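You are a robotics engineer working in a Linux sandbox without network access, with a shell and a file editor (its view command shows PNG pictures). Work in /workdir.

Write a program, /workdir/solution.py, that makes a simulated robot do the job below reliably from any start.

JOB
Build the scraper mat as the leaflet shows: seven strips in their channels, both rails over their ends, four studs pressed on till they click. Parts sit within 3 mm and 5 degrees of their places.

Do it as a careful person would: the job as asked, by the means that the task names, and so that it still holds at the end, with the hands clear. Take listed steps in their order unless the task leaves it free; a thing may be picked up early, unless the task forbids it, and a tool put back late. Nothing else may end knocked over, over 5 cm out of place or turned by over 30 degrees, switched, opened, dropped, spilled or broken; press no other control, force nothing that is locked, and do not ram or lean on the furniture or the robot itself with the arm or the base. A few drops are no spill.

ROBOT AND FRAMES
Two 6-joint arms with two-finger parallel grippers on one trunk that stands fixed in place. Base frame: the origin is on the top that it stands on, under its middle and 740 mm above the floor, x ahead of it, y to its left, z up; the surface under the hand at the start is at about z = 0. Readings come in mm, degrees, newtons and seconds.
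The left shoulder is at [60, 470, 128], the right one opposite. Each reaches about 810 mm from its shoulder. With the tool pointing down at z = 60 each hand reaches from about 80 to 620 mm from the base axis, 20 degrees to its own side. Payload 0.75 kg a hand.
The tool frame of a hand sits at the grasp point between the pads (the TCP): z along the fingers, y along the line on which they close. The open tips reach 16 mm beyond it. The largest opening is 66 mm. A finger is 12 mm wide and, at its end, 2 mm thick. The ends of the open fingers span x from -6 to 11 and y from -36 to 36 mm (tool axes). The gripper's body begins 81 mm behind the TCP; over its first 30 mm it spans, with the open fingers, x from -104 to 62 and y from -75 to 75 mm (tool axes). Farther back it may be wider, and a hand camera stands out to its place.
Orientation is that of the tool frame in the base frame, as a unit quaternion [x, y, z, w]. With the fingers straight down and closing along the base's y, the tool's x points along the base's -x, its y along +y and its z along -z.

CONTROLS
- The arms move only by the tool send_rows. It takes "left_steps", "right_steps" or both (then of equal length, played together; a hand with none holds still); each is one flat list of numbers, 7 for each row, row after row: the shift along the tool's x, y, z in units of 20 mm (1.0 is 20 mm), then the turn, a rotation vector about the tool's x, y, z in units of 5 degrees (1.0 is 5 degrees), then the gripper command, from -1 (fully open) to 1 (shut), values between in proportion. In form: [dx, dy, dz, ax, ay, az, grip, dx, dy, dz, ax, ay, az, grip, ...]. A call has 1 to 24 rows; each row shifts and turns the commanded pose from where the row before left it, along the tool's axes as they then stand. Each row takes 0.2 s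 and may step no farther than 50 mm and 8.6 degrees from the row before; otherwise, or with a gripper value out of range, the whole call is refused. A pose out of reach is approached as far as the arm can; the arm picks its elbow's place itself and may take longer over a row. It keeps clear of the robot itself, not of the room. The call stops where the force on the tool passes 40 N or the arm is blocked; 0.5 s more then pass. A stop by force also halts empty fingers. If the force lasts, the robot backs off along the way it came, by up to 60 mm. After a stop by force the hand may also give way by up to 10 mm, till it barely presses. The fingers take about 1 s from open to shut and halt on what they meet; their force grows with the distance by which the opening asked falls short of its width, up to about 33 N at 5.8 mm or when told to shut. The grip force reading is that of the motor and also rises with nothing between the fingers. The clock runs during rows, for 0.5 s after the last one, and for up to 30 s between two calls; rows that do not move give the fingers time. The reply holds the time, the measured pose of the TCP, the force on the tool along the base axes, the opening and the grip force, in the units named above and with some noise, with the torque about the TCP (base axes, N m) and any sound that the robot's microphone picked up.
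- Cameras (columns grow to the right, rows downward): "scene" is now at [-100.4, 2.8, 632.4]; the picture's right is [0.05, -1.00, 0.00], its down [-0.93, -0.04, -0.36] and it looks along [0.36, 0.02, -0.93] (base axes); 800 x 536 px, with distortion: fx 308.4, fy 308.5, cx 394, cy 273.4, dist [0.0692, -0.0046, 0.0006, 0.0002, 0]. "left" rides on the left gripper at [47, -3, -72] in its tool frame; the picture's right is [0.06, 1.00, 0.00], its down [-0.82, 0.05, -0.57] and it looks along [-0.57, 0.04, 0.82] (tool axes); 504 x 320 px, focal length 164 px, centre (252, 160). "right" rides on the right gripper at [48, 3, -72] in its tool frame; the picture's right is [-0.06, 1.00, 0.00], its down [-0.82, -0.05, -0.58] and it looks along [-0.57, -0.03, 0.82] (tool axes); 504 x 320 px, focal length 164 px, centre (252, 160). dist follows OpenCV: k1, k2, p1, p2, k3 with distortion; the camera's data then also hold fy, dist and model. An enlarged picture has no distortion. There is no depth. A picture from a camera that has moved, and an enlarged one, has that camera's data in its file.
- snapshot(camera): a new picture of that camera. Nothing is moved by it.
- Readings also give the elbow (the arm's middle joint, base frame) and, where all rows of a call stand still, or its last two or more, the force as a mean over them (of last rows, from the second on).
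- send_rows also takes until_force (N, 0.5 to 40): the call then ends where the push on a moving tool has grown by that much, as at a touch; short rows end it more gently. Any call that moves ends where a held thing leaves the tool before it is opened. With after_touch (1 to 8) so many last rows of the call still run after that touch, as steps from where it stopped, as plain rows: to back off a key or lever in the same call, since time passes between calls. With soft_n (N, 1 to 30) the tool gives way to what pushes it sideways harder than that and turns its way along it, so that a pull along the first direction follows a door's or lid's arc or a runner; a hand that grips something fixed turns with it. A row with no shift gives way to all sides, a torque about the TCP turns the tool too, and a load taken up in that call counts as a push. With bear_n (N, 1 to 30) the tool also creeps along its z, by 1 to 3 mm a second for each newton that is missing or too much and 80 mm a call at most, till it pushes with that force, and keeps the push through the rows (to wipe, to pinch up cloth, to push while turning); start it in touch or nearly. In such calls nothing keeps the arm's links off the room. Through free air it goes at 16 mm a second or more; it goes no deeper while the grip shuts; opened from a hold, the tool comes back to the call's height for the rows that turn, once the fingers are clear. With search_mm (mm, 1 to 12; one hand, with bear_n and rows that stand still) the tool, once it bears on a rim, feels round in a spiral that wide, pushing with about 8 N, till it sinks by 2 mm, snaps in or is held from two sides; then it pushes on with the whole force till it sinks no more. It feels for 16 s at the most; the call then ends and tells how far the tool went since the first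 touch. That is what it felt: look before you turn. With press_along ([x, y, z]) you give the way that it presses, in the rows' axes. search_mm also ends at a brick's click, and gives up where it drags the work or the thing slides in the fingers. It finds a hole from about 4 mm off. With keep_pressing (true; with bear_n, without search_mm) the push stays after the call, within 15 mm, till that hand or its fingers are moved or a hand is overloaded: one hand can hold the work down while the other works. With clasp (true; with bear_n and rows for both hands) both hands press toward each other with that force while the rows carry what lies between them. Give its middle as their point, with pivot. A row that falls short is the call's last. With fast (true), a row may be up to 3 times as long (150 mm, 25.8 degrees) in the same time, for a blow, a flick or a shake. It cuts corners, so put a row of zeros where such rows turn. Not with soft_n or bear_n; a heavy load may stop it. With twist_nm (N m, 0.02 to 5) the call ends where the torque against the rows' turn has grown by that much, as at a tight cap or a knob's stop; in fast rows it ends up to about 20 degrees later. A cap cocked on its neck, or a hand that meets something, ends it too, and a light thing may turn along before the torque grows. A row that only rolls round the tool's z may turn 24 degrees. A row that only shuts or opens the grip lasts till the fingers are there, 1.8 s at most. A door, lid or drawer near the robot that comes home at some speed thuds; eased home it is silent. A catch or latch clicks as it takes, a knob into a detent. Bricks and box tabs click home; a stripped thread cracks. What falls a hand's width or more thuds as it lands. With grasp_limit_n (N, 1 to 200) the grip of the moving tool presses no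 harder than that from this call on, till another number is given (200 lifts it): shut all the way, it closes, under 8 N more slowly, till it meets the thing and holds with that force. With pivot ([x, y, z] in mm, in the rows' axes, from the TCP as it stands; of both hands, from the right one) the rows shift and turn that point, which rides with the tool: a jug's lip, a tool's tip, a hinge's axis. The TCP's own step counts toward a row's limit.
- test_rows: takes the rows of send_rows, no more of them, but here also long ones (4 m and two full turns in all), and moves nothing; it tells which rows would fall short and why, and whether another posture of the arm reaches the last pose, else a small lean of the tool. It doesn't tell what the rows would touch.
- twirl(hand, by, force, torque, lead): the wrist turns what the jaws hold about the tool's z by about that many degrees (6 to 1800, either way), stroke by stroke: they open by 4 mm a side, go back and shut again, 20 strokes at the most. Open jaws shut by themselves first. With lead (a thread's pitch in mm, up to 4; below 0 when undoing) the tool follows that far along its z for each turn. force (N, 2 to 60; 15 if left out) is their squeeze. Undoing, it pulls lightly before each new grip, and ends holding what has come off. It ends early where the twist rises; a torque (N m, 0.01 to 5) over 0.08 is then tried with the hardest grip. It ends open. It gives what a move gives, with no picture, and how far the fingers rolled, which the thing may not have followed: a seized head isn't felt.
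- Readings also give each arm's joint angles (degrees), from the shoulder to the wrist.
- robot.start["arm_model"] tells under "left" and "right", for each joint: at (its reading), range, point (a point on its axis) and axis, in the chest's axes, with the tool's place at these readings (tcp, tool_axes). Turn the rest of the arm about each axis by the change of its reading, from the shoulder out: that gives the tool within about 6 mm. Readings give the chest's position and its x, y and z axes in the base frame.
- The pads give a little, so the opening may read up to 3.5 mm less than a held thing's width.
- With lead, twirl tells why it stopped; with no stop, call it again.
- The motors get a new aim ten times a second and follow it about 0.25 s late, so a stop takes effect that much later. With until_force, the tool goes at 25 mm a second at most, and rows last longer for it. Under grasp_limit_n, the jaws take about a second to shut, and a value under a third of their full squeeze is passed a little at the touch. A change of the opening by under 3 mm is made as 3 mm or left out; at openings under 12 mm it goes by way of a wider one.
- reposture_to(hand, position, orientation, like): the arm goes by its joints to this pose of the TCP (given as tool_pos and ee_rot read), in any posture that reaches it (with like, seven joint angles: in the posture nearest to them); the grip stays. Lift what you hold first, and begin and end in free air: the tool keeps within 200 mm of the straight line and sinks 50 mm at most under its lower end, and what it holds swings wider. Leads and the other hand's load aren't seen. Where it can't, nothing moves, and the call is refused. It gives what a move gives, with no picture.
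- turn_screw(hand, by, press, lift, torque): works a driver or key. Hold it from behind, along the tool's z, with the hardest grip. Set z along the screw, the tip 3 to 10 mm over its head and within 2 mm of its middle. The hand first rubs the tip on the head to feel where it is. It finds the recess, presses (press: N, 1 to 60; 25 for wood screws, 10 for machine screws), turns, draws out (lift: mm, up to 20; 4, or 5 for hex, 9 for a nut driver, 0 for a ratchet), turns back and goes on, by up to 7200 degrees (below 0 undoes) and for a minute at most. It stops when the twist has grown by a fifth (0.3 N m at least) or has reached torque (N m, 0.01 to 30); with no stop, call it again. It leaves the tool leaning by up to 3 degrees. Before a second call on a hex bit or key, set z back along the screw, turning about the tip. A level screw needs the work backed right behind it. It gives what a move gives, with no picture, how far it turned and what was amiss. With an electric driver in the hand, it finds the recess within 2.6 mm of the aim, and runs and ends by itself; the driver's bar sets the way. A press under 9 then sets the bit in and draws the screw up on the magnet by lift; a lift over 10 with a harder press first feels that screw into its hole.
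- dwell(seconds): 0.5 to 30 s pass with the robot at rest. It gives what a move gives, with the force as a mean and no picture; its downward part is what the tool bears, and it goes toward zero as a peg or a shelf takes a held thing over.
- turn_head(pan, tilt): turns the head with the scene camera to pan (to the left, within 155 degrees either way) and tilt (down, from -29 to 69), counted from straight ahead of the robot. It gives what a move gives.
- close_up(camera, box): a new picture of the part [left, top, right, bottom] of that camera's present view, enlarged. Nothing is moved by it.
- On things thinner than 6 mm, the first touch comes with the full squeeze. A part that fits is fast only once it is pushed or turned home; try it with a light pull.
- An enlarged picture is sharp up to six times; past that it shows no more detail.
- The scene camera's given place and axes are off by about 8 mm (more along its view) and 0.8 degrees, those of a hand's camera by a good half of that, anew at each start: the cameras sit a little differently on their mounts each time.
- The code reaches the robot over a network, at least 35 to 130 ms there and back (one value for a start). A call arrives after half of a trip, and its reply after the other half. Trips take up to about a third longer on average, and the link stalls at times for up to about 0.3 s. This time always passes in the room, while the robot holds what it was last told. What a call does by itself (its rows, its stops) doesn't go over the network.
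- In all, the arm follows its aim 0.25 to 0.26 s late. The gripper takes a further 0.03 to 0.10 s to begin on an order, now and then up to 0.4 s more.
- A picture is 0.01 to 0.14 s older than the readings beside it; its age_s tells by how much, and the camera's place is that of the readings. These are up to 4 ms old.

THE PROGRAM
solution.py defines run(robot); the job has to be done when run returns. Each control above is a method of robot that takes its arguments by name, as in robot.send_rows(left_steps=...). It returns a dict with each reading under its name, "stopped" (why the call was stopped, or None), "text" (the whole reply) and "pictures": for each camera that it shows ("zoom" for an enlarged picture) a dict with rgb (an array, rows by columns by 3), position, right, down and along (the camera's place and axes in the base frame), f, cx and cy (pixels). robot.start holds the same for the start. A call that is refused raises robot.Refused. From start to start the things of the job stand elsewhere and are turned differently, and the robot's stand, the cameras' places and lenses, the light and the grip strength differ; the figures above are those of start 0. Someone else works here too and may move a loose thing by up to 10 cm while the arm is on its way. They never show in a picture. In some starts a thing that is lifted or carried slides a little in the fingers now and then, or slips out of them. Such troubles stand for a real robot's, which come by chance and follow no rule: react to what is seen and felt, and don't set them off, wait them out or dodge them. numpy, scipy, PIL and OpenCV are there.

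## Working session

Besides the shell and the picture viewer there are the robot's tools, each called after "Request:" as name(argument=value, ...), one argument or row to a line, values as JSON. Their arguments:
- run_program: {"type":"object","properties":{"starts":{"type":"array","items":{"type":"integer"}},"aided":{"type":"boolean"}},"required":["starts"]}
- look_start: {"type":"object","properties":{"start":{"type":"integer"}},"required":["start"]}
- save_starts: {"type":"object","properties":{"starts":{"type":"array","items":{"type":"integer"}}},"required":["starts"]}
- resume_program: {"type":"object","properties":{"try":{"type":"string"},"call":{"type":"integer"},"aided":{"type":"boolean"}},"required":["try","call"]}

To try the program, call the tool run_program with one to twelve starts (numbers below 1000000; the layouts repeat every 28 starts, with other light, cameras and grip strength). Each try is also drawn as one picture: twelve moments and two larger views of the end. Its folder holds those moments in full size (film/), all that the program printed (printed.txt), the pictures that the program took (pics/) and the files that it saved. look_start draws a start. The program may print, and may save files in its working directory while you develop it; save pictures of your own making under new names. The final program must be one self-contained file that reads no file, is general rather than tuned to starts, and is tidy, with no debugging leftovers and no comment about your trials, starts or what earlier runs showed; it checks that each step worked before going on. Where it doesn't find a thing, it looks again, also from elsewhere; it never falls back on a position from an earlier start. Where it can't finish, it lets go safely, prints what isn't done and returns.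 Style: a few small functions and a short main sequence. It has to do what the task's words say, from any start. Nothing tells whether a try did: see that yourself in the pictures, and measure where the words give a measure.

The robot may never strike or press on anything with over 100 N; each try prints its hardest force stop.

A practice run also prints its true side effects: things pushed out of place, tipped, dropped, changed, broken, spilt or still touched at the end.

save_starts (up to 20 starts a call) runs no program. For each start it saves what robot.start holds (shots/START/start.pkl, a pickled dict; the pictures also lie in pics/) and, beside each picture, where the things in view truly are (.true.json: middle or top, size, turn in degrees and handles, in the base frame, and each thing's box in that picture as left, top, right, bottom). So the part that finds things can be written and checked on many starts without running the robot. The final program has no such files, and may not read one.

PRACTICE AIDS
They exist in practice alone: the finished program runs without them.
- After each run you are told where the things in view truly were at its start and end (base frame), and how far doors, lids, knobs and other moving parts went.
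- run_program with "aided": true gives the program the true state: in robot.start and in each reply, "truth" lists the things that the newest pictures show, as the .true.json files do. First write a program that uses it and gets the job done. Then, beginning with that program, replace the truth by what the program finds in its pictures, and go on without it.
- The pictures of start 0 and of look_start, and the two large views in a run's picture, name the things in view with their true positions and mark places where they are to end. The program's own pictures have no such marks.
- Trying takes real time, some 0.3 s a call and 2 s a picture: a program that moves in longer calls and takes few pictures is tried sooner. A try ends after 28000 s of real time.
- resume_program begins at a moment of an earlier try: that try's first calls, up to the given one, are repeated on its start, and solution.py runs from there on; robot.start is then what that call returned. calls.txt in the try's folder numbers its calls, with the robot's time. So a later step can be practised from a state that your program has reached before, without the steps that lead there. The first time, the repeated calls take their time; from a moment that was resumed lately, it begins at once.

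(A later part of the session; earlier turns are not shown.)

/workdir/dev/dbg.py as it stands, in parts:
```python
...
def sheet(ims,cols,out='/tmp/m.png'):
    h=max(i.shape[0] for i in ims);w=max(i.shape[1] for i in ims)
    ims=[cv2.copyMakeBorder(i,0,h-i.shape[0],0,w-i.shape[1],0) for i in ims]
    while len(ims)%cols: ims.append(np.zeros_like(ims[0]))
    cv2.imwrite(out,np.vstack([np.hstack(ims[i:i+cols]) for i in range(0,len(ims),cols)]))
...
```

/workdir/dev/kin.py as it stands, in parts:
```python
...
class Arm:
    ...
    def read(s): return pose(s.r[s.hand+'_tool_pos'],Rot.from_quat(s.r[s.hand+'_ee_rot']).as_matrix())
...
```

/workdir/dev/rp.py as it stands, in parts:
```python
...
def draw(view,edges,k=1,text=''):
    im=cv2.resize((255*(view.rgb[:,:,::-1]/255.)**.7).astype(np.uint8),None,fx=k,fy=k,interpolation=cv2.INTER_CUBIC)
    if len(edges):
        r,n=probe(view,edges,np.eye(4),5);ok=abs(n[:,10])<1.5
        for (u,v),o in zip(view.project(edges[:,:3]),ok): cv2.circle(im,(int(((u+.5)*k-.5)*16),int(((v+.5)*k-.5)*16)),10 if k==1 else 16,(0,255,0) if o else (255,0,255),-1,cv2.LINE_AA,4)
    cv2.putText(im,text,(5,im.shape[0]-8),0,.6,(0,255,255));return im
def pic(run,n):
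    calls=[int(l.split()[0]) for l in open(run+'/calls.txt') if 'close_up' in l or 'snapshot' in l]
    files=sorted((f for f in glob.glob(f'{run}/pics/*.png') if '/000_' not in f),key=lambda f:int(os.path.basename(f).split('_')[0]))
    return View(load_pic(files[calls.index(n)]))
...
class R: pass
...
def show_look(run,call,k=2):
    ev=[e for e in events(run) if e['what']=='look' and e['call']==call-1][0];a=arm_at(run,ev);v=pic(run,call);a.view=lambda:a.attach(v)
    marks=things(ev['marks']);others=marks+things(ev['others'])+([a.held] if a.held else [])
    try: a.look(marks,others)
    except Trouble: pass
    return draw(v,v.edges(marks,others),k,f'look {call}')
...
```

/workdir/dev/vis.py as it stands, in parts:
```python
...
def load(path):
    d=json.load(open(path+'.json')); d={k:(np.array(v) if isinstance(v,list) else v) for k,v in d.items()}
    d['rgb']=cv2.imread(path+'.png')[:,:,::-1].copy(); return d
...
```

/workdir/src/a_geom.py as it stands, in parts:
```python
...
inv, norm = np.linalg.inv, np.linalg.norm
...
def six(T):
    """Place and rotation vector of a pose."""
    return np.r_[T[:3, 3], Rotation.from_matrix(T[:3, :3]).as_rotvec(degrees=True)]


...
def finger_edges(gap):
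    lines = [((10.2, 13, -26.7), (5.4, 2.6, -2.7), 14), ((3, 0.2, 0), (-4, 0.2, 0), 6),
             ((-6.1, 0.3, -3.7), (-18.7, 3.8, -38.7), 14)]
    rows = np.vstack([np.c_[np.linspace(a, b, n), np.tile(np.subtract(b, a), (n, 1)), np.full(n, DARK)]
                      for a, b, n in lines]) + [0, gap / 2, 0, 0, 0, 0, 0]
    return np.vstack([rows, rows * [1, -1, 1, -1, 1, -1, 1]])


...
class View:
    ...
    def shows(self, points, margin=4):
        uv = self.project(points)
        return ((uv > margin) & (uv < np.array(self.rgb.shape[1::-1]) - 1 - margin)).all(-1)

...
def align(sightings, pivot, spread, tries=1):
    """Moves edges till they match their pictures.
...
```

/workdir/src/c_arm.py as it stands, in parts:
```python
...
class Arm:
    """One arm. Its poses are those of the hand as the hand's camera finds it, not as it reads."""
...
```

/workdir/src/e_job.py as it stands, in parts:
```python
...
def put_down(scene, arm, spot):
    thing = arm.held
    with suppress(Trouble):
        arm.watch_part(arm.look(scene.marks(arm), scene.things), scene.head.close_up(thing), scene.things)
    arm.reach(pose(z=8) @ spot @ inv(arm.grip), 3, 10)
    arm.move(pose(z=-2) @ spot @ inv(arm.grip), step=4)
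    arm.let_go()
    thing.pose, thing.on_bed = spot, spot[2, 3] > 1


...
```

Request:
run_program(
  starts=[100,101,102,103,104,105,106,107],
)

```text
start 100: the program crashed; ended at 52 s after 47 calls; force stops 0; side effects: none; picture: runs/015_start100/film.png
truly, at the start (base frame, mm): grey felt strip middle [329.0, -162.0, 11.0], turned -97.0 degrees; black brush strip middle [273.0, 287.0, 11.0], turned 87.0 degrees; red felt strip middle [419.0, 414.0, 11.0], turned 85.0 degrees; green felt strip middle [524.0, -263.0, 11.0], turned 102.0 degrees; red felt strip middle [338.0, -87.0, 11.0], turned -91.0 degrees; black brush strip middle [340.0, 465.0, 11.0], turned -90.0 degrees; grey felt strip middle [421.0, 348.0, 11.0], turned -94.0 degrees; locking rail middle [349.0, 554.0, 4.0], turned 169.0 degrees; locking rail middle [147.0, -94.0, 4.0], turned 102.0 degrees; yellow press stud middle [473.0, -144.0, 6.0], turned 80.0 degrees; yellow press stud middle [318.0, -240.0, 6.0], turned -80.0 degrees; yellow press stud middle [558.0, -175.0, 6.0], turned -91.0 degrees; yellow press stud middle [225.0, -309.0, 6.0], turned -40.0 degrees; rubber mat bed middle [345.0, 100.0, 14.0], turned -90.0 degrees; leaflet middle [617.0, 81.0, 133.0], turned -89.0 degrees
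truly, at the end (base frame, mm): grey felt strip middle [329.0, -162.0, 11.0], turned -97.0 degrees; black brush strip middle [273.0, 287.0, 11.0], turned 87.0 degrees; red felt strip middle [419.0, 414.0, 11.0], turned 85.0 degrees; green felt strip middle [192.0, 32.0, 11.0], turned -179.0 degrees; red felt strip middle [338.0, -87.0, 11.0], turned -91.0 degrees; black brush strip middle [340.0, 465.0, 11.0], turned -90.0 degrees; grey felt strip middle [421.0, 348.0, 11.0], turned -94.0 degrees; locking rail middle [349.0, 554.0, 4.0], turned 169.0 degrees; locking rail middle [147.0, -94.0, 4.0], turned 102.0 degrees; yellow press stud middle [473.0, -144.0, 6.0], turned 80.0 degrees; yellow press stud middle [318.0, -240.0, 6.0], turned -80.0 degrees; yellow press stud middle [558.0, -175.0, 6.0], turned -91.0 degrees; yellow press stud middle [225.0, -309.0, 6.0], turned -40.0 degrees; rubber mat bed middle [345.0, 100.0, 14.0], turned -90.0 degrees; leaflet middle [617.0, 81.0, 133.0], turned -89.0 degrees
Traceback (most recent call last):
  File "solution.py", line 1143, in run
    try: _run(Rec(robot))
         ~~~~^^^^^^^^^^^^
  File "solution.py", line 1055, in run
    do_step(scene, arms, kind, place)
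    ~~~~~~~^^^^^^^^^^^^^^^^^^^^^^^^^^
  File "solution.py", line 1085, in g
    try: r=f(*a,**k)
           ~^^^^^^^^
  File "solution.py", line 1038, in do_step
    part = attempt(scene, arms, kind, place)
  File "solution.py", line 1018, in attempt
    pick(scene, carry)
    ~~~~^^^^^^^^^^^^^^
  File "solution.py", line 1085, in g
    try: r=f(*a,**k)
           ~^^^^^^^^
  File "solution.py", line 866, in pick
    aim_at(scene, arm, thing)
    ~~~~~~^^^^^^^^^^^^^^^^^^^
  File "solution.py", line 854, in aim_at
    view = arm.look(scene.marks(arm) + [thing] * thing.on_bed, scene.things)
                                       ~~~~~~~~^~~~~~~~~~~~~~
TypeError: can't multiply sequence by non-int of type 'numpy.bool'

start 101: the program crashed; ended at 164 s after 130 calls; force stops 0; side effects: none; picture: runs/015_start101/film.png
truly, at the start (base frame, mm): grey felt strip middle [383.0, -162.0, 11.0], turned -95.0 degrees; black brush strip middle [366.0, 290.0, 11.0], turned -88.0 degrees; red felt strip middle [364.0, 408.0, 11.0], turned -94.0 degrees; green felt strip middle [380.0, -217.0, 11.0], turned -88.0 degrees; red felt strip middle [264.0, -100.0, 11.0], turned -88.0 degrees; black brush strip middle [389.0, 473.0, 11.0], turned -86.0 degrees; grey felt strip middle [394.0, 348.0, 11.0], turned -88.0 degrees; locking rail middle [399.0, 562.0, 4.0], turned -15.0 degrees; locking rail middle [366.0, -458.0, 4.0], turned 6.0 degrees; yellow press stud middle [229.0, -285.0, 6.0], turned 122.0 degrees; yellow press stud middle [166.0, -304.0, 6.0], turned 163.0 degrees; yellow press stud middle [156.0, -255.0, 6.0], turned -68.0 degrees; yellow press stud middle [96.0, -70.0, 6.0], turned -112.0 degrees; rubber mat bed middle [345.0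, 100.0, 14.0], turned -90.0 degrees; leaflet middle [617.0, 89.0, 133.0], turned -90.0 degrees
truly, at the end (base frame, mm): grey felt strip middle [383.0, -162.0, 11.0], turned -95.0 degrees; black brush strip middle [366.0, 290.0, 11.0], turned -88.0 degrees; red felt strip middle [346.0, 138.0, 16.0], turned -90.0 degrees; green felt strip middle [345.0, 102.0, 16.0], turned 90.0 degrees; red felt strip middle [158.0, 1.0, 11.0], turned -1.0 degrees; black brush strip middle [389.0, 473.0, 11.0], turned -86.0 degrees; grey felt strip middle [394.0, 348.0, 11.0], turned -88.0 degrees; locking rail middle [399.0, 562.0, 4.0], turned -15.0 degrees; locking rail middle [366.0, -458.0, 4.0], turned 6.0 degrees; yellow press stud middle [229.0, -285.0, 6.0], turned 122.0 degrees; yellow press stud middle [166.0, -304.0, 6.0], turned 163.0 degrees; yellow press stud middle [156.0, -255.0, 6.0], turned -68.0 degrees; yellow press stud middle [96.0, -70.0, 6.0], turned -112.0 degrees; rubber mat bed middle [345.0, 102.0, 14.0], turned -90.0 degrees
Traceback (most recent call last):
  File "solution.py", line 1143, in run
    try: _run(Rec(robot))
         ~~~~^^^^^^^^^^^^
  File "solution.py", line 1055, in run
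    do_step(scene, arms, kind, place)
    ~~~~~~~^^^^^^^^^^^^^^^^^^^^^^^^^^
  File "solution.py", line 1085, in g
    try: r=f(*a,**k)
           ~^^^^^^^^
  File "solution.py", line 1038, in do_step
    part = attempt(scene, arms, kind, place)
  File "solution.py", line 1018, in attempt
    pick(scene, carry)
    ~~~~^^^^^^^^^^^^^^
  File "solution.py", line 1085, in g
    try: r=f(*a,**k)
           ~^^^^^^^^
  File "solution.py", line 866, in pick
    aim_at(scene, arm, thing)
    ~~~~~~^^^^^^^^^^^^^^^^^^^
  File "solution.py", line 854, in aim_at
    view = arm.look(scene.marks(arm) + [thing] * thing.on_bed, scene.things)
                                       ~~~~~~~~^~~~~~~~~~~~~~
TypeError: can't multiply sequence by non-int of type 'numpy.bool'

start 102: the program crashed; ended at 55 s after 47 calls; force stops 0; side effects: none; picture: runs/015_start102/film.png
truly, at the start (base frame, mm): grey felt strip middle [374.0, -151.0, 11.0], turned -84.0 degrees; black brush strip middle [384.0, 297.0, 11.0], turned -92.0 degrees; red felt strip middle [315.0, 408.0, 11.0], turned -90.0 degrees; green felt strip middle [180.0, -212.0, 11.0], turned -90.0 degrees; red felt strip middle [356.0, -92.0, 11.0], turned -91.0 degrees; black brush strip middle [368.0, 482.0, 11.0], turned -103.0 degrees; grey felt strip middle [321.0, 353.0, 11.0], turned -95.0 degrees; locking rail middle [290.0, 566.0, 4.0], turned -3.0 degrees; locking rail middle [406.0, -393.0, 4.0], turned -149.0 degrees; yellow press stud middle [175.0, -54.0, 6.0], turned 3.0 degrees; yellow press stud middle [440.0, -249.0, 6.0], turned 119.0 degrees; yellow press stud middle [116.0, -40.0, 6.0], turned -138.0 degrees; yellow press stud middle [83.0, -307.0, 6.0], turned -50.0 degrees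; rubber mat bed middle [345.0, 100.0, 14.0], turned -90.0 degrees; leaflet middle [616.0, 86.0, 133.0], turned -89.0 degrees
truly, at the end (base frame, mm): grey felt strip middle [374.0, -151.0, 11.0], turned -84.0 degrees; black brush strip middle [384.0, 297.0, 11.0], turned -92.0 degrees; red felt strip middle [315.0, 408.0, 11.0], turned -90.0 degrees; green felt strip middle [117.0, 112.0, 11.0], turned 30.0 degrees; red felt strip middle [356.0, -92.0, 11.0], turned -91.0 degrees; black brush strip middle [368.0, 482.0, 11.0], turned -103.0 degrees; grey felt strip middle [321.0, 353.0, 11.0], turned -95.0 degrees; locking rail middle [290.0, 566.0, 4.0], turned -3.0 degrees; locking rail middle [406.0, -393.0, 4.0], turned -149.0 degrees; yellow press stud middle [175.0, -54.0, 6.0], turned 3.0 degrees; yellow press stud middle [440.0, -249.0, 6.0], turned 119.0 degrees; yellow press stud middle [116.0, -40.0, 6.0], turned -138.0 degrees; yellow press stud middle [83.0, -307.0, 6.0], turned -50.0 degrees; rubber mat bed middle [345.0, 100.0, 14.0], turned -90.0 degrees
Traceback (most recent call last):
  File "solution.py", line 1143, in run
    try: _run(Rec(robot))
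         ~~~~^^^^^^^^^^^^
  File "solution.py", line 1055, in run
    do_step(scene, arms, kind, place)
    ~~~~~~~^^^^^^^^^^^^^^^^^^^^^^^^^^
  File "solution.py", line 1085, in g
    try: r=f(*a,**k)
           ~^^^^^^^^
  File "solution.py", line 1038, in do_step
    part = attempt(scene, arms, kind, place)
  File "solution.py", line 1018, in attempt
    pick(scene, carry)
    ~~~~^^^^^^^^^^^^^^
  File "solution.py", line 1085, in g
    try: r=f(*a,**k)
           ~^^^^^^^^
  File "solution.py", line 866, in pick
    aim_at(scene, arm, thing)
    ~~~~~~^^^^^^^^^^^^^^^^^^^
  File "solution.py", line 854, in aim_at
    view = arm.look(scene.marks(arm) + [thing] * thing.on_bed, scene.things)
                                       ~~~~~~~~^~~~~~~~~~~~~~
TypeError: can't multiply sequence by non-int of type 'numpy.bool'

start 103: the program crashed; ended at 260 s after 232 calls; force stops 0; side effects: none; picture: runs/015_start103/film.png
truly, at the start (base frame, mm): grey felt strip middle [515.0, -323.0, 11.0], turned -85.0 degrees; black brush strip middle [356.0, 277.0, 11.0], turned -89.0 degrees; red felt strip middle [365.0, 519.0, 11.0], turned 92.0 degrees; green felt strip middle [306.0, -548.0, 11.0], turned -120.0 degrees; red felt strip middle [362.0, -193.0, 11.0], turned -96.0 degrees; black brush strip middle [260.0, 337.0, 11.0], turned -90.0 degrees; grey felt strip middle [338.0, 204.0, 11.0], turned -92.0 degrees; locking rail middle [391.0, 413.0, 4.0], turned -2.0 degrees; locking rail middle [377.0, -417.0, 4.0], turned 1.0 degrees; yellow press stud middle [380.0, -264.0, 6.0], turned -72.0 degrees; yellow press stud middle [148.0, -174.0, 6.0], turned 51.0 degrees; yellow press stud middle [576.0, -179.0, 6.0], turned -90.0 degrees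; yellow press stud middle [182.0, -120.0, 6.0], turned 134.0 degrees
truly, at the end (base frame, mm): grey felt strip middle [515.0, -323.0, 11.0], turned -85.0 degrees; black brush strip middle [157.0, 39.0, 11.0], turned -179.0 degrees; red felt strip middle [346.0, 36.0, 16.0], turned 90.0 degrees; green felt strip middle [347.0, 0.0, 16.0], turned -90.0 degrees; red felt strip middle [346.0, -36.0, 16.0], turned -90.0 degrees; black brush strip middle [346.0, 72.0, 16.0], turned -90.0 degrees; grey felt strip middle [338.0, 204.0, 11.0], turned -92.0 degrees; locking rail middle [391.0, 413.0, 4.0], turned -2.0 degrees; locking rail middle [377.0, -417.0, 4.0], turned 1.0 degrees; yellow press stud middle [380.0, -264.0, 6.0], turned -72.0 degrees; yellow press stud middle [148.0, -174.0, 6.0], turned 51.0 degrees; yellow press stud middle [576.0, -179.0, 6.0], turned -90.0 degrees; yellow press stud middle [182.0, -120.0, 6.0], turned 134.0 degrees; rubber mat bed middle [346.0, 0.0, 14.0], turned -90.0 degrees; leaflet middle [600.0, 83.0, 133.0], turned -90.0 degrees
Traceback (most recent call last):
  File "solution.py", line 1143, in run
    try: _run(Rec(robot))
         ~~~~^^^^^^^^^^^^
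  File "solution.py", line 1055, in run
    do_step(scene, arms, kind, place)
    ~~~~~~~^^^^^^^^^^^^^^^^^^^^^^^^^^
  File "solution.py", line 1085, in g
    try: r=f(*a,**k)
           ~^^^^^^^^
  File "solution.py", line 1038, in do_step
    part = attempt(scene, arms, kind, place)
  File "solution.py", line 1018, in attempt
    pick(scene, carry)
    ~~~~^^^^^^^^^^^^^^
  File "solution.py", line 1085, in g
    try: r=f(*a,**k)
           ~^^^^^^^^
  File "solution.py", line 866, in pick
    aim_at(scene, arm, thing)
    ~~~~~~^^^^^^^^^^^^^^^^^^^
  File "solution.py", line 854, in aim_at
    view = arm.look(scene.marks(arm) + [thing] * thing.on_bed, scene.things)
                                       ~~~~~~~~^~~~~~~~~~~~~~
TypeError: can't multiply sequence by non-int of type 'numpy.bool'

start 104: the program crashed; ended at 48 s after 44 calls; force stops 0; side effects: none; picture: runs/015_start104/film.png
truly, at the start (base frame, mm): grey felt strip middle [303.0, -159.0, 11.0], turned -86.0 degrees; black brush strip middle [239.0, 285.0, 11.0], turned -91.0 degrees; red felt strip middle [286.0, 409.0, 11.0], turned -83.0 degrees; green felt strip middle [332.0, -227.0, 11.0], turned -89.0 degrees; red felt strip middle [166.0, -106.0, 11.0], turned -93.0 degrees; black brush strip middle [290.0, 465.0, 11.0], turned -90.0 degrees; grey felt strip middle [250.0, 350.0, 11.0], turned -87.0 degrees; locking rail middle [398.0, 602.0, 4.0], turned 145.0 degrees; locking rail middle [402.0, -311.0, 4.0], turned 180.0 degrees; yellow press stud middle [103.0, -20.0, 6.0], turned 87.0 degrees; yellow press stud middle [437.0, -91.0, 6.0], turned 8.0 degrees; yellow press stud middle [96.0, -251.0, 6.0], turned -143.0 degrees; yellow press stud middle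 [214.0, -273.0, 6.0], turned 153.0 degrees; rubber mat bed middle [295.0, 100.0, 14.0], turned -90.0 degrees; leaflet middle [572.0, 122.0, 133.0], turned -90.0 degrees
truly, at the end (base frame, mm): grey felt strip middle [303.0, -159.0, 11.0], turned -86.0 degrees; black brush strip middle [239.0, 285.0, 11.0], turned -91.0 degrees; red felt strip middle [286.0, 409.0, 11.0], turned -83.0 degrees; green felt strip middle [137.0, 47.0, 11.0], turned 0.0 degrees; red felt strip middle [166.0, -106.0, 11.0], turned -93.0 degrees; black brush strip middle [290.0, 465.0, 11.0], turned -90.0 degrees; grey felt strip middle [250.0, 350.0, 11.0], turned -87.0 degrees; locking rail middle [398.0, 602.0, 4.0], turned 145.0 degrees; locking rail middle [402.0, -311.0, 4.0], turned 180.0 degrees; yellow press stud middle [103.0, -20.0, 6.0], turned 87.0 degrees; yellow press stud middle [437.0, -91.0, 6.0], turned 8.0 degrees; yellow press stud middle [96.0, -251.0, 6.0], turned -143.0 degrees; yellow press stud middle [214.0, -273.0, 6.0], turned 153.0 degrees; rubber mat bed middle [295.0, 100.0, 14.0], turned -90.0 degrees; leaflet middle [572.0, 122.0, 133.0], turned -90.0 degrees
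Traceback (most recent call last):
  File "solution.py", line 1143, in run
    try: _run(Rec(robot))
         ~~~~^^^^^^^^^^^^
  File "solution.py", line 1055, in run
    do_step(scene, arms, kind, place)
    ~~~~~~~^^^^^^^^^^^^^^^^^^^^^^^^^^
  File "solution.py", line 1085, in g
    try: r=f(*a,**k)
           ~^^^^^^^^
  File "solution.py", line 1038, in do_step
    part = attempt(scene, arms, kind, place)
  File "solution.py", line 1018, in attempt
    pick(scene, carry)
    ~~~~^^^^^^^^^^^^^^
  File "solution.py", line 1085, in g
    try: r=f(*a,**k)
           ~^^^^^^^^
  File "solution.py", line 866, in pick
    aim_at(scene, arm, thing)
    ~~~~~~^^^^^^^^^^^^^^^^^^^
  File "solution.py", line 854, in aim_at
    view = arm.look(scene.marks(arm) + [thing] * thing.on_bed, scene.things)
                                       ~~~~~~~~^~~~~~~~~~~~~~
TypeError: can't multiply sequence by non-int of type 'numpy.bool'

start 105: the program crashed; ended at 66 s after 57 calls; force stops 0; side effects: none; picture: runs/015_start105/film.png
truly, at the start (base frame, mm): grey felt strip middle [528.0, -216.0, 11.0], turned 91.0 degrees; black brush strip middle [206.0, 258.0, 11.0], turned 92.0 degrees; red felt strip middle [363.0, 363.0, 11.0], turned -92.0 degrees; green felt strip middle [340.0, -260.0, 11.0], turned -90.0 degrees; red felt strip middle [350.0, -170.0, 11.0], turned -92.0 degrees; black brush strip middle [372.0, 426.0, 11.0], turned -91.0 degrees; grey felt strip middle [353.0, 307.0, 11.0], turned -92.0 degrees; locking rail middle [295.0, 530.0, 4.0], turned -17.0 degrees; locking rail middle [300.0, -470.0, 4.0], turned 132.0 degrees; yellow press stud middle [328.0, -214.0, 6.0], turned -82.0 degrees; yellow press stud middle [132.0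, -32.0, 6.0], turned -155.0 degrees; yellow press stud middle [102.0, -170.0, 6.0], turned -156.0 degrees; yellow press stud middle [471.0, -321.0, 6.0], turned -112.0 degrees; rubber mat bed middle [345.0, 50.0, 14.0], turned -90.0 degrees; leaflet middle [598.0, 33.0, 133.0], turned -86.0 degrees
truly, at the end (base frame, mm): grey felt strip middle [528.0, -216.0, 11.0], turned 91.0 degrees; black brush strip middle [206.0, 258.0, 11.0], turned 92.0 degrees; red felt strip middle [363.0, 363.0, 11.0], turned -92.0 degrees; green felt strip middle [185.0, 0.0, 11.0], turned 0.0 degrees; red felt strip middle [350.0, -170.0, 11.0], turned -92.0 degrees; black brush strip middle [372.0, 426.0, 11.0], turned -91.0 degrees; grey felt strip middle [353.0, 307.0, 11.0], turned -92.0 degrees; locking rail middle [295.0, 530.0, 4.0], turned -17.0 degrees; locking rail middle [300.0, -470.0, 4.0], turned 132.0 degrees; yellow press stud middle [328.0, -214.0, 6.0], turned -82.0 degrees; yellow press stud middle [132.0, -32.0, 6.0], turned -155.0 degrees; yellow press stud middle [102.0, -170.0, 6.0], turned -156.0 degrees; yellow press stud middle [471.0, -321.0, 6.0], turned -112.0 degrees; rubber mat bed middle [345.0, 50.0, 14.0], turned -90.0 degrees; leaflet middle [598.0, 33.0, 133.0], turned -86.0 degrees
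green: stopped in row 5 (right hand): the held thing left the tool; the commanded pose is now the measured one; trying again
Traceback (most recent call last):
  File "solution.py", line 1143, in run
    try: _run(Rec(robot))
         ~~~~^^^^^^^^^^^^
  File "solution.py", line 1055, in run
    do_step(scene, arms, kind, place)
    ~~~~~~~^^^^^^^^^^^^^^^^^^^^^^^^^^
  File "solution.py", line 1085, in g
    try: r=f(*a,**k)
           ~^^^^^^^^
  File "solution.py", line 1038, in do_step
    part = attempt(scene, arms, kind, place)
  File "solution.py", line 1018, in attempt
    pick(scene, carry)
    ~~~~^^^^^^^^^^^^^^
  File "solution.py", line 1085, in g
    try: r=f(*a,**k)
           ~^^^^^^^^
  File "solution.py", line 866, in pick
    aim_at(scene, arm, thing)
    ~~~~~~^^^^^^^^^^^^^^^^^^^
  File "solution.py", line 854, in aim_at
    view = arm.look(scene.marks(arm) + [thing] * thing.on_bed, scene.things)
                                       ~~~~~~~~^~~~~~~~~~~~~~
TypeError: can't multiply sequence by non-int of type 'numpy.bool'

start 106: the program ran to its end; ended at 122 s after 101 calls; force stops 7, the hardest at 54 N; side effects: none; picture: runs/015_start106/film.png
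truly, at the start (base frame, mm): grey felt strip middle [350.0, -197.0, 11.0], turned -88.0 degrees; black brush strip middle [305.0, 231.0, 11.0], turned -92.0 degrees; red felt strip middle [417.0, 380.0, 11.0], turned -94.0 degrees; green felt strip middle [337.0, -298.0, 11.0], turned -119.0 degrees; red felt strip middle [283.0, -135.0, 11.0], turned -91.0 degrees; black brush strip middle [416.0, 452.0, 11.0], turned -99.0 degrees; grey felt strip middle [458.0, 321.0, 11.0], turned 89.0 degrees; locking rail middle [439.0, 609.0, 4.0], turned -177.0 degrees; locking rail middle [365.0, -440.0, 4.0], turned -10.0 degrees; yellow press stud middle [146.0, 82.0, 6.0], turned -53.0 degrees; yellow press stud middle [142.0, -34.0, 6.0], turned -178.0 degrees; yellow press stud middle [593.0, -215.0, 6.0], turned 69.0 degrees; yellow press stud middle [98.0, -94.0, 6.0], turned -125.0 degrees; rubber mat bed middle [345.0, 50.0, 14.0], turned -90.0 degrees; leaflet middle [616.0, 52.0, 133.0], turned -88.0 degrees
truly, at the end (base frame, mm): grey felt strip middle [350.0, -197.0, 11.0], turned -88.0 degrees; black brush strip middle [305.0, 231.0, 11.0], turned -92.0 degrees; red felt strip middle [417.0, 380.0, 11.0], turned -94.0 degrees; green felt strip middle [338.0, -296.0, 11.0], turned -119.0 degrees; red felt strip middle [283.0, -135.0, 11.0], turned -91.0 degrees; black brush strip middle [416.0, 452.0, 11.0], turned -99.0 degrees; grey felt strip middle [458.0, 321.0, 11.0], turned 89.0 degrees; locking rail middle [439.0, 609.0, 4.0], turned -177.0 degrees; locking rail middle [365.0, -440.0, 4.0], turned -10.0 degrees; yellow press stud middle [146.0, 82.0, 6.0], turned -53.0 degrees; yellow press stud middle [142.0, -34.0, 6.0], turned -178.0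 degrees; yellow press stud middle [593.0, -215.0, 6.0], turned 69.0 degrees; yellow press stud middle [98.0, -94.0, 6.0], turned -125.0 degrees
green: stopped in row 2 (right hand): the force on the tool passed its limit at 41 N (the readings are from after the stop); the commanded pose is now the measured one; trying again
green: stopped in row 2 (right hand): the force on the tool passed its limit at 49 N (the readings are from after the stop); the commanded pose is now the measured one; trying again
green: stopped in row 2 (right hand): the force on the tool passed its limit at 54 N (the readings are from after the stop); the commanded pose is now the measured one; trying again
green: stopped in row 2 (right hand): the force on the tool passed its limit at 46 N (the readings are from after the stop); the commanded pose is now the measured one; trying again
green: stopped in row 2 (right hand): the force on the tool passed its limit at 45 N (the readings are from after the stop); the commanded pose is now the measured one; trying again
green: stopped in row 2 (right hand): the force on the tool passed its limit at 46 N (the readings are from after the stop); the commanded pose is now the measured one; trying again
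green: stopped in row 2 (right hand): the force on the tool passed its limit at 51 N (the readings are from after the stop); the commanded pose is now the measured one; trying again
Not done from the green on: it doesn't go into its place

start 107: the program crashed; ended at 158 s after 123 calls; force stops 0; side effects: none; picture: runs/015_start107/film.png
truly, at the start (base frame, mm): grey felt strip middle [340.0, -155.0, 11.0], turned -90.0 degrees; black brush strip middle [236.0, 306.0, 11.0], turned -94.0 degrees; red felt strip middle [328.0, 397.0, 11.0], turned 92.0 degrees; green felt strip middle [609.0, -272.0, 11.0], turned -36.0 degrees; red felt strip middle [382.0, -96.0, 11.0], turned -83.0 degrees; black brush strip middle [408.0, 467.0, 11.0], turned -78.0 degrees; grey felt strip middle [340.0, 355.0, 11.0], turned -90.0 degrees; locking rail middle [409.0, 626.0, 4.0], turned 32.0 degrees; locking rail middle [108.0, -169.0, 4.0], turned -92.0 degrees; yellow press stud middle [187.0, -26.0, 6.0], turned 30.0 degrees; yellow press stud middle [361.0, -223.0, 6.0], turned 129.0 degrees; yellow press stud middle [329.0, -381.0, 6.0], turned 159.0 degrees; yellow press stud middle [353.0, -296.0, 6.0], turned 65.0 degrees; rubber mat bed middle [345.0, 100.0, 14.0], turned -90.0 degrees; leaflet middle [602.0, 163.0, 133.0], turned -88.0 degrees
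truly, at the end (base frame, mm): grey felt strip middle [340.0, -155.0, 11.0], turned -90.0 degrees; black brush strip middle [236.0, 306.0, 11.0], turned -94.0 degrees; red felt strip middle [346.0, 137.0, 16.0], turned 90.0 degrees; green felt strip middle [346.0, 100.0, 16.0], turned 90.0 degrees; red felt strip middle [110.0, 54.0, 11.0], turned -30.0 degrees; black brush strip middle [408.0, 467.0, 11.0], turned -78.0 degrees; grey felt strip middle [340.0, 355.0, 11.0], turned -90.0 degrees; locking rail middle [409.0, 626.0, 4.0], turned 32.0 degrees; locking rail middle [108.0, -169.0, 4.0], turned -92.0 degrees; yellow press stud middle [187.0, -26.0, 6.0], turned 30.0 degrees; yellow press stud middle [361.0, -223.0, 6.0], turned 129.0 degrees; yellow press stud middle [329.0, -381.0, 6.0], turned 159.0 degrees; yellow press stud middle [353.0, -296.0, 6.0], turned 65.0 degrees; rubber mat bed middle [345.0, 101.0, 14.0], turned -90.0 degrees
Traceback (most recent call last):
  File "solution.py", line 1143, in run
    try: _run(Rec(robot))
         ~~~~^^^^^^^^^^^^
  File "solution.py", line 1055, in run
    do_step(scene, arms, kind, place)
    ~~~~~~~^^^^^^^^^^^^^^^^^^^^^^^^^^
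  File "solution.py", line 1085, in g
    try: r=f(*a,**k)
           ~^^^^^^^^
  File "solution.py", line 1038, in do_step
    part = attempt(scene, arms, kind, place)
  File "solution.py", line 1018, in attempt
    pick(scene, carry)
    ~~~~^^^^^^^^^^^^^^
  File "solution.py", line 1085, in g
    try: r=f(*a,**k)
           ~^^^^^^^^
  File "solution.py", line 866, in pick
    aim_at(scene, arm, thing)
    ~~~~~~^^^^^^^^^^^^^^^^^^^
  File "solution.py", line 854, in aim_at
    view = arm.look(scene.marks(arm) + [thing] * thing.on_bed, scene.things)
                                       ~~~~~~~~^~~~~~~~~~~~~~
TypeError: can't multiply sequence by non-int of type 'numpy.bool'
```

```bash
cd /workdir && sed -i 's/thing.pose, thing.on_bed = spot, spot\[2, 3\] > 1/thing.pose, thing.on_bed = spot, bool(spot[2, 3] > 1)/' src/e_job.py && awk -F'[][]' '($2>=22 && $2<=46)' runs/015_start106/log.txt | grep -v "refit \(stud\|red\|brush\|grey\|rail\|leaf\)" | cut -c1-200; echo; awk -F'[][]' '($2>=24)' runs/015_start105/log.txt | grep -v "refit \(stud\|red\|brush\|grey\|rail\|leaf\)" | cut -c1-200 | head -50
```

```text
[24] PICK right green 0 0 cost 0.4 [ 339.4 -293.6   -0.     0.     0.   -29.7] [190.  20.   0.   0.   0.  90.]
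[25]   r 13 at [ 337.1 -298.7   73.8] off [-2.3 -5.1  1.8] [ 0.   0.2 -0.3] dq [-0.64 -0.84  0.66  0.16  0.35 -0.38] F [-6.9 -5.2  1.4] gap 32.9 0.1 t 17.0
[26]   learn r 200 match 0.98 0.97 322 shift [-6.2  2.7 20.5] [ 1.2   3.81 -6.01] 
[26]   learn r 1 match 0.98 0.98 379 shift [ 1.3 -0.2 -0.2] [-0.06 -0.07 -0.18] 
[26]   refit green match 1.00 0.99 moved [-0.6  -0.18 -0.   -0.    0.    0.  ] at [ 338.8 -293.5   -0.     0.     0.   -29.7]
[27]   r 4 at [ 340.3 -291.1   31.6] off [1.5 2.4 1.6] [ 0.2 -0.  -0.3] dq [ 0.1   0.12 -0.54  0.21  0.27  0.32] F [2.3 0.8 5.1] gap 32.9 0.0 t 18.5
[28]   r 1 at [ 339.2 -293.9   29.5] off [ 0.4 -0.4 -0.5] [-0.3 -0.1  0.5] dq [ 0.1   0.12 -0.04 -0.39 -0.03 -0.18] F [10.2  7.3 -1.9] gap 32.9 0.0 t 19.3
[29]   learn r 200 match 0.90 0.94 204 shift [-2.7 -0.5 -0.4] [0.01 0.15 0.03] 
[29]   learn r 1 match 0.93 0.96 206 shift [-0.4  0.1 -0. ] [-0.03 -0.01  0.  ] 
[29]   refit green match 1.00 0.99 moved [ 0.33  0.07  0.   -0.   -0.    0.04] at [ 339.1 -293.6   -0.     0.     0.   -29.7]
[30]   r 4 at [ 338.7 -293.3   17.9] off [-0.4  0.2  5.9] [ 0.  -0.2  0.2] dq [ 0.12 -0.93 -0.14 -0.12  0.84  0.  ] F [-3.7 -1.4 28.7] gap 33.9 3.2 t 20.8
[31] STOPPED stopped in row 2 (right hand): the force on the tool passed its limit at 41 N (the readings are from after the stop); the commanded pose is now the measured one
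[31] TEXT stopped in row 2 (right hand): the force on the tool passed its limit at 41 N (the readings are from after the stop); the commanded pose is now the measured one
[31]   r 2 at [ 338.9 -293.6   17.9] off [0. 0. 0.] [ 0. -0. -0.] dq [0. 0. 0. 0. 0. 0.] F [-1.  -1.4  7.6] gap 33.9 2.0 t 21.9
[31] TROUBLE in pick stopped in row 2 (right hand): the force on the tool passed its limit at 41 N (the readings are from after the stop); the commanded pose is now the measured one
[31] RECOVER
[32]   r 7 at [ 340.  -291.9   81.4] off [ 1.2  1.7 -3.6] [ 0.9 -0.5 -0.1] dq [-0.16  0.09  0.68  0.55 -1.67 -0.28] F [-0.7 -0.3 -7.7] gap 32.9 0.0 t 23.8
[34]   r 13 at [ 301.5 -471.4  273.4] off [ 1.5 -1.4 -6.6] [-0.4  0.3 -0.1] dq [-0.01  0.27  1.05 -0.38 -1.02  0.05] F [ 0.6  0.3 -7. ] gap 32.9 0.0 t 27.9
[35]   refit bed match 1.00 0.99 moved [-0. -0. -0.  0.  0. -0.] at [350.1  54.   -0.    0.    0.   -0.6]
[36]   refit green match 1.00 0.98 moved [-0.78 -0.01 -0.   -0.   -0.   -0.01] at [ 338.4 -293.2   -0.     0.     0.   -29.7]
[36] PICK right green 0 0 cost 0.4 [ 339.1 -293.6   -0.     0.     0.   -29.7] [190.  20.   0.   0.   0.  90.]
[37]   r 13 at [ 340.2 -293.9   68.6] off [ 1.1 -0.4 -3.4] [-0.3  0.8  0. ] dq [-0.24  1.   -0.51  0.17  0.38 -0.34] F [-8.8 -5.7  0.6] gap 32.9 0.1 t 33.6
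[38]   learn r 200 match 0.94 0.94 306 shift [ 0.6 -0.6  0.2] [ 0.06 -0.03 -0.1 ] 
[38]   learn r 1 match 0.94 0.94 307 shift [ 0. -0.  0.] [ 0.01  0.01 -0.  ] 
[38]   refit green match 1.00 0.98 moved [ 0.02  0.04  0.   -0.   -0.   -0.08] at [ 339.1 -293.6    0.     0.     0.   -29.7]
[39]   r 2 at [ 339.2 -291.7   30.7] off [0.1 1.9 0.7] [-0.   0.1 -0.5] dq [ 0.25  0.14 -0.36  0.04  0.33  0.72] F [1.6 0.3 5.6] gap 32.9 0.1 t 34.7
[40]   learn r 200 match 0.91 0.94 209 shift [-0.3 -0.2  1.5] [-0.03 -0.1   0.1 ] 
[40]   learn r 1 match 0.91 0.94 211 shift [-0.1  0.   0.1] [-0.03  0.    0.02] 
[40]   refit green match 1.00 0.98 moved [-0.18  0.05  0.   -0.    0.    0.04] at [ 339.  -293.4    0.     0.     0.   -29.7]
[41]   r 5 at [ 337.9 -293.2   19.5] off [-1.1  0.2  7.5] [ 0.4 -0.2  0.1] dq [-0.01 -1.31 -0.01  0.3   0.98 -0.34] F [-0.7  1.6 26. ] gap 33.9 2.8 t 36.4
[42] STOPPED stopped in row 2 (right hand): the force on the tool passed its limit at 49 N (the readings are from after the stop); the commanded pose is now the measured one
[42] TEXT stopped in row 2 (right hand): the force on the tool passed its limit at 49 N (the readings are from after the stop); the commanded pose is now the measured one
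[42]   r 2 at [ 337.9 -292.8   20. ] off [0. 0. 0.] [0. 0. 0.] dq [0. 0. 0. 0. 0. 0.] F [-2.2 -1.2  6.2] gap 33.9 3.1 t 37.5
[42] TROUBLE in pick stopped in row 2 (right hand): the force on the tool passed its limit at 49 N (the readings are from after the stop); the commanded pose is now the measured one
[42] RECOVER
[43]   r 7 at [ 339.5 -292.3   82.3] off [ 1.6  0.5 -2.7] [ 0.3 -0.9  0.1] dq [ 0.04 -0.03  0.63 -0.2  -1.5   0.05] F [ 0.3  0.  -8.8] gap 32.9 0.1 t 39.4
[45]   r 13 at [ 300.9 -468.1  276.5] off [ 0.9  1.9 -3.5] [-0.1  0.1 -0.4] dq [ 0.57  0.12  0.59 -0.13 -0.58  0.9 ] F [-1.   0.9 -7.8] gap 32.9 0.1 t 43.5
[46]   refit bed match 1.00 0.99 moved [ 0.    0.   -0.    0.    0.    0.01] at [350.1  54.   -0.    0.    0.   -0.6]

[24] PICK right green 0 0 cost 0.2 [ 345.8 -259.9   -0.    -0.     0.     0. ] [190.   0.   0.   0.   0.  90.]
[25]   r 14 at [ 345.3 -264.1   72.4] off [-0.5 -4.1  0.4] [ 0.   0.1 -0.2] dq [-0.54 -0.47  0.54  0.07 -0.02 -0.36] F [-8.7 -7.9  0.4] gap 33.0 0.0 t 18.4
[26]   learn r 200 match 0.44 0.79 340 shift [ 7.6  3.3 -1.2] [-1.   -3.8   2.19] 
[26]   learn r 1 match 1.00 0.99 292 shift [-0.1 -0.2 -0. ] [-0.05 -0.04 -0.05] 
[26]   refit green match 1.00 0.97 moved [ 0.03 -0.01 -0.    0.   -0.    0.14] at [ 345.8 -259.9   -0.    -0.     0.     0.2]
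[27]   r 2 at [ 348.5 -258.8   32.6] off [2.7 1.2 2.6] [-0.1 -0.5  0.2] dq [ 0.13 -0.04 -0.55 -0.42  0.23  0.14] F [1.4 1.5 6. ] gap 33.0 0.1 t 19.6
[28]   r 1 at [ 346.1 -260.    28.1] off [ 0.3 -0.  -1.9] [ 0.2  0.2 -0.2] dq [-0.17  0.26  0.05  0.28 -0.27 -0.16] F [0.8 1.5 5.8] gap 33.0 0.0 t 20.4
[29]   learn r 200 match 0.98 0.94 232 shift [-0.1 -0.1 -0. ] [ 0.04 -0.08 -0.05] 
[29]   learn r 1 match 0.98 0.96 233 shift [-0. -0. -0.] [ 0.04 -0.03 -0.01] 
[29]   refit green match 1.00 0.96 moved [-0.09 -0.05 -0.    0.    0.   -0.04] at [ 345.7 -260.    -0.    -0.     0.     0.1]
[30]   r 4 at [ 344.9 -259.9   12.9] off [-0.8  0.1  0.9] [ 0.3 -0.2 -0.2] dq [ 0.01 -0.43  0.42  0.17 -0.38  0.07] F [2.1 0.2 5.6] gap 33.0 0.1 t 21.9
[31]   r 1 at [ 344.1 -259.7   11.9] off [-0.8  0.2 -1. ] [-0.1  0.1  0.1] dq [ 0.1  0.1  0.1  0.  -0.1  0. ] F [-2.7 -1.3  7.8] gap 22.1 33.1 t 22.9
[32] STOPPED stopped in row 5 (right hand): the held thing left the tool; the commanded pose is now the measured one
[32] TEXT stopped in row 5 (right hand): the held thing left the tool; the commanded pose is now the measured one
[32]   r 5 at [ 344.  -259.3   58.9] off [0. 0. 0.] [ 0.  0. -0.] dq [0. 0. 0. 0. 0. 0.] F [2.4 1.8 1.3] gap 0.0 25.6 t 25.0
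[32] TROUBLE in pick stopped in row 5 (right hand): the held thing left the tool; the commanded pose is now the measured one
[32] RECOVER
[33]   r 3 at [ 344.3 -259.7   87.5] off [ 0.4 -0.5  2.5] [ 0.3 -0.4 -0.2] dq [-0.1  -0.51  0.15 -0.   -0.13  0.11] F [ 0.6 -1.  -7.4] gap 0.0 25.7 t 26.1
[35]   r 14 at [ 297.8 -469.3  279. ] off [-2.2  0.6 -1. ] [ 0.1 -0.2 -0.1] dq [ 0.08 -0.58  0.69  0.06 -0.31  0.22] F [ 1.6  0.2 -7.4] gap 0.0 26.2 t 30.4
[36]   refit bed match 1.00 0.99 moved [ 0.   -0.01 -0.    0.    0.    0.01] at [350.2  50.2  -0.    0.    0.   -0. ]
[37]   refit green match 0.00 0.00 moved [ 0.    0.08 -0.   -0.    0.    0.01] at [ 346.  -259.7   75.6    0.1   -0.4   -0. ]
[37]   refit green match 1.00 1.00 moved [ 0.94  0.56 -0.   -0.    0.    0.88] at [ 344.9 -259.4   -0.    -0.     0.     0.9]
[38]   refit green match 1.00 1.00 moved [ 0.66  0.22 -0.   -0.    0.   -0.01] at [ 345.6 -259.2   -0.    -0.     0.     0.9]
[38] PICK right green 0 0 cost 0.1 [ 345.6 -259.2   -0.    -0.     0.     0.9] [190.   0.   0.   0.   0.  90.]
[39]   r 14 at [ 345.2 -259.8   69.4] off [-0.4 -0.6 -2.6] [-0.1  0.7  0.2] dq [-0.2   0.51 -0.11  0.3   0.21 -0.55] F [-8.5 -7.  -0.6] gap 33.0 0.1 t 37.5
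[40]   learn r 200 match 1.00 0.99 322 shift [-0.8  0.1 -0.4] [-0.16  0.12  0.05] 
[40]   learn r 1 match 1.00 0.99 324 shift [-0.  0.  0.] [-0.   -0.01 -0.  ] 
[40]   refit green match 1.00 0.98 moved [-0.09 -0.04 -0.   -0.   -0.    0.07] at [ 345.5 -259.2   -0.    -0.     0.     0.9]
[41]   r 2 at [ 346.4 -258.5   31.2] off [0.9 0.7 1.2] [-0.4 -0.  -0. ] dq [ 0.22  0.18 -0.52 -0.4   0.54  0.47] F [1.5 0.1 4.9] gap 33.0 0.1 t 38.7
[42]   learn r 200 match 0.99 0.97 245 shift [0.5 0.  0.5] [ 0.09 -0.07 -0.01] 
[42]   learn r 1 match 0.99 0.97 245 shift [ 0. -0.  0.] [ 0.03 -0.01  0.  ] 
[42]   refit green match 1.00 0.97 moved [ 0.06  0.   -0.   -0.   -0.    0.03] at [ 345.6 -259.2   -0.    -0.     0.     1. ]
[43]   r 4 at [ 346.2 -258.3   11.6] off [ 0.6  0.9 -0.4] [ 0.1 -0.   0.2] dq [ 0.04  0.18 -0.18  0.06 -0.04 -0.19] F [0.9 1.1 5.8] gap 33.0 0.1 t 40.2
[44]   r 1 at [ 345.9 -258.1   10.6] off [-0.3  0.2 -1. ] [ 0.2  0.1 -0.3] dq [-0.1  0.1  0.1  0.3 -0.2  0. ] F [ 3.4  1.4 10.2] gap 22.1 33.1 t 41.2
[45]   r 5 at [ 345.3 -259.9   57.5] off [-0.7 -1.7 -3.1] [-0.2  0.  -0.2] dq [-0.09  0.09  0.55 -0.14 -0.53  0.2 ] F [-0.7 -0.3 -9.1] gap 22.1 32.7 t 42.8
[45] PICK -> [-0.3  0.   1.4  0.  -0.1  0. ]
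[46]   r 18 at [188.7   0.2  59.2] off [-1.3 -0.1 -1.4] [-0.3  0.1 -0. ] dq [ 0.14  0.22 -0.1  -0.01  0.19  0.19] F [ -4.4 -14.2  -1.4] gap 22.1 32.8 t 47.4
[46] PUT_DOWN [190.   0.   0.   0.   0.  90.]
[47]   learn r 200 match 0.99 0.99 432 shift [-4.  -0.6 -2.8] [-0.26 -0.48 -0.1 ] [-0.  0.  0.  0.  0.  0.]
[47]   learn r 1 match 0.99 0.99 410 shift [-0.1  0.  -0.2] [ 0.01 -0.12 -0.02] [-0.  0.  0.  0.  0.  0.]
[48]   learn r 100 match 0.45 0.93 85 shift [0. 0. 0.] [0. 0. 0.] [ 0.3 -0.  -0.2  0.   0.2  0. ]
[48]   learn r 100 match 1.00 1.00 13 shift [ 0. -0.  0.] [-0.  0.  0.] [-0.8  0.   0.1 -0.  -0.2  0. ]
[49]   r 4 at [190.5   1.4  19.6] off [0.5 0.6 0.9] [0.1 0.1 0.1] dq [-0.09 -0.03 -0.14  0.13  0.05 -0.22] F [-0.4  4.   4.4] gap 22.1 33.2 t 49.0
[50]   r 3 at [190.5   1.2  10.5] off [0.5 0.4 1.8] [0.2 0.1 0.2] dq [-0.09 -0.2  -0.02  0.13  0.01 -0.32] F [-1.6 -5.2  7.4] gap 22.1 33.0 t 50.2
[51]   r 1 at [190.7   0.8  10.5] off [ 0.2 -0.5  0. ] [-0.1 -0.1 -0.1] dq [ 0.   0.   0.  -0.1  0.1  0.1] F [ -3.7 -10.9  -3.3] gap 32.0 0.1 t 51.5
[52]   r 6 at [190.6   0.8  54.8] off [-0.1  0.  -5.7] [-0.1  0.3 -0.2] dq [-0.08  0.48  0.32  0.22 -0.6   0.06] F [-0.6 -0.1 -8. ] gap 32.0 0.0 t 53.3
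[54]   r 25 at [ 296.2 -469.7  285. ] off [-3.8  0.2  5. ] [-0.2 -1.   0.3] dq [ 0.19 -1.18  0.01 -0.18  0.17 -0.14] F [-8.6  2.5 -8.9] gap 32.0 0.1 t 59.8
[55]   refit bed match 1.00 0.99 moved [ 0.01 -0.01 -0.    0.    0.    0.  ] at [350.2  50.2  -0.    0.    0.   -0. ]
[56]   refit green match 1.00 1.00 moved [-0.41 -1.04  0.    0.    0.    0.3 ] at [191.   -0.4   0.   -0.    0.   90.3]
[56] PICK left green 0 0 cost 0.3 [190.   0.   0.  -0.  -0. -90.] [350.2  50.2   5.    0.    0.   -0. ]
```

View /workdir/runs/015_start106/film.png

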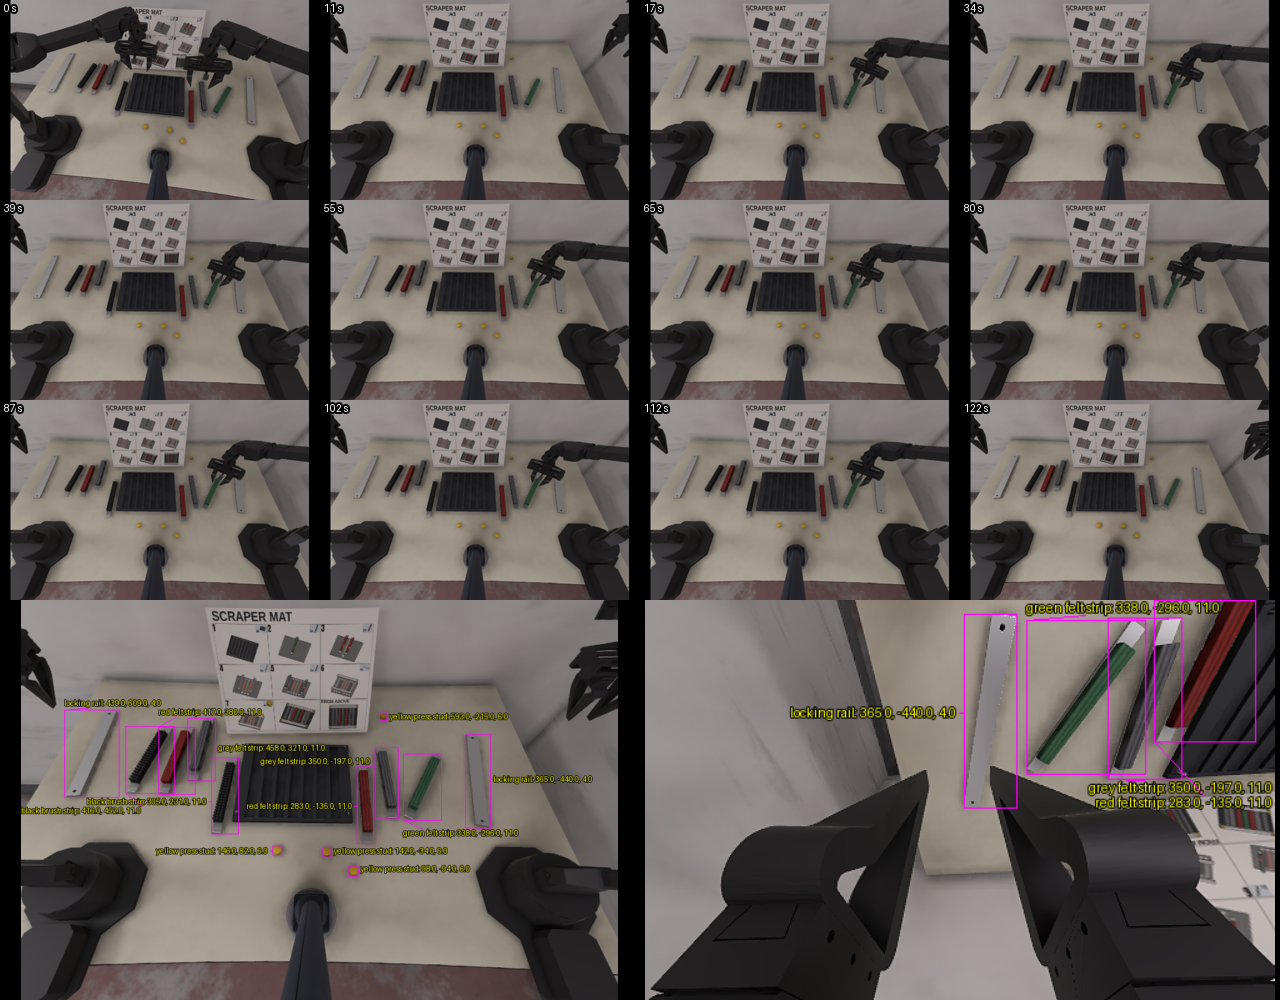

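```bash
cd /workdir && cat > /tmp/a.py <<'E'
exec(open('/workdir/dev/rp.py').read())
import sys
ims=[]
for s in range(100,108):
  run=f'runs/015_start{s}'
  for side,call in(('left',2),('right',4)):
    r=R();r.start=pickle.load(open(f'shots/{s%28}/start.pkl','rb'));a=Arm(r,side)
    v=pic(run,call);v.pose=a.mount;e=finger_edges(66);e=e[v.shows(e[:,:3])]
    mv,m,f=align([(v,e)],np.eye(4),np.array([4,4,5,.4,.4,.4]),200)
    print(s,side,m,six(mv),len(e))
    if s==106 and side=='right':
        v.pose=inv(mv)@a.mount;ims.append(draw(v,e,1.5,'fingers'))
ims.append(show_look('runs/015_start106',29,1.5))
sheet(ims,2)
E
python3 /tmp/a.py
```

```text
100 left [0.94 0.99] [ 5.81  1.88 -2.33 -0.11  0.02  0.46] 68
100 right [0.99 0.98] [ 1.33  0.25 -0.44 -0.03  0.11 -0.  ] 68
101 left [0.84 0.89] [-0.45  3.46 -5.74 -0.32 -0.01  0.4 ] 68
101 right [1. 1.] [-7.89  0.91 -2.34 -0.32 -0.03  0.34] 68
102 left [0.7  0.88] [-0.41 -2.03 -2.61 -0.06 -0.08  0.2 ] 68
102 right [1. 1.] [-1.48 -1.67  4.26 -0.01 -0.04 -0.05] 68
103 left [0.92 0.98] [4.23 4.02 2.36 0.08 0.02 0.01] 68
103 right [0.98 0.99] [-1.68 -2.51 -5.85 -0.08  0.08  0.14] 68
104 left [1. 1.] [-3.06  2.04 10.63  0.05 -0.04  0.13] 68
104 right [1. 1.] [-4.31 -0.24 -0.15 -0.08 -0.09  0.09] 68
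105 left [1. 1.] [-3.79  1.13 -0.77 -0.05 -0.04  0.09] 68
105 right [1. 1.] [-2.18 -2.23 -1.97  0.2  -0.01 -0.52] 68
106 left [1. 1.] [-6.71 -0.68  0.24  0.16  0.03  0.01] 68
106 right [0.93 0.98] [-8.57 -0.94  8.86  0.18  0.04 -0.31] 68
107 left [1. 1.] [-5.2  -0.45  1.22  0.33  0.01 -0.37] 68
107 right [0.83 0.66] [ 7.17 -1.34 -1.08 -0.15 -0.01  0.34] 68
```

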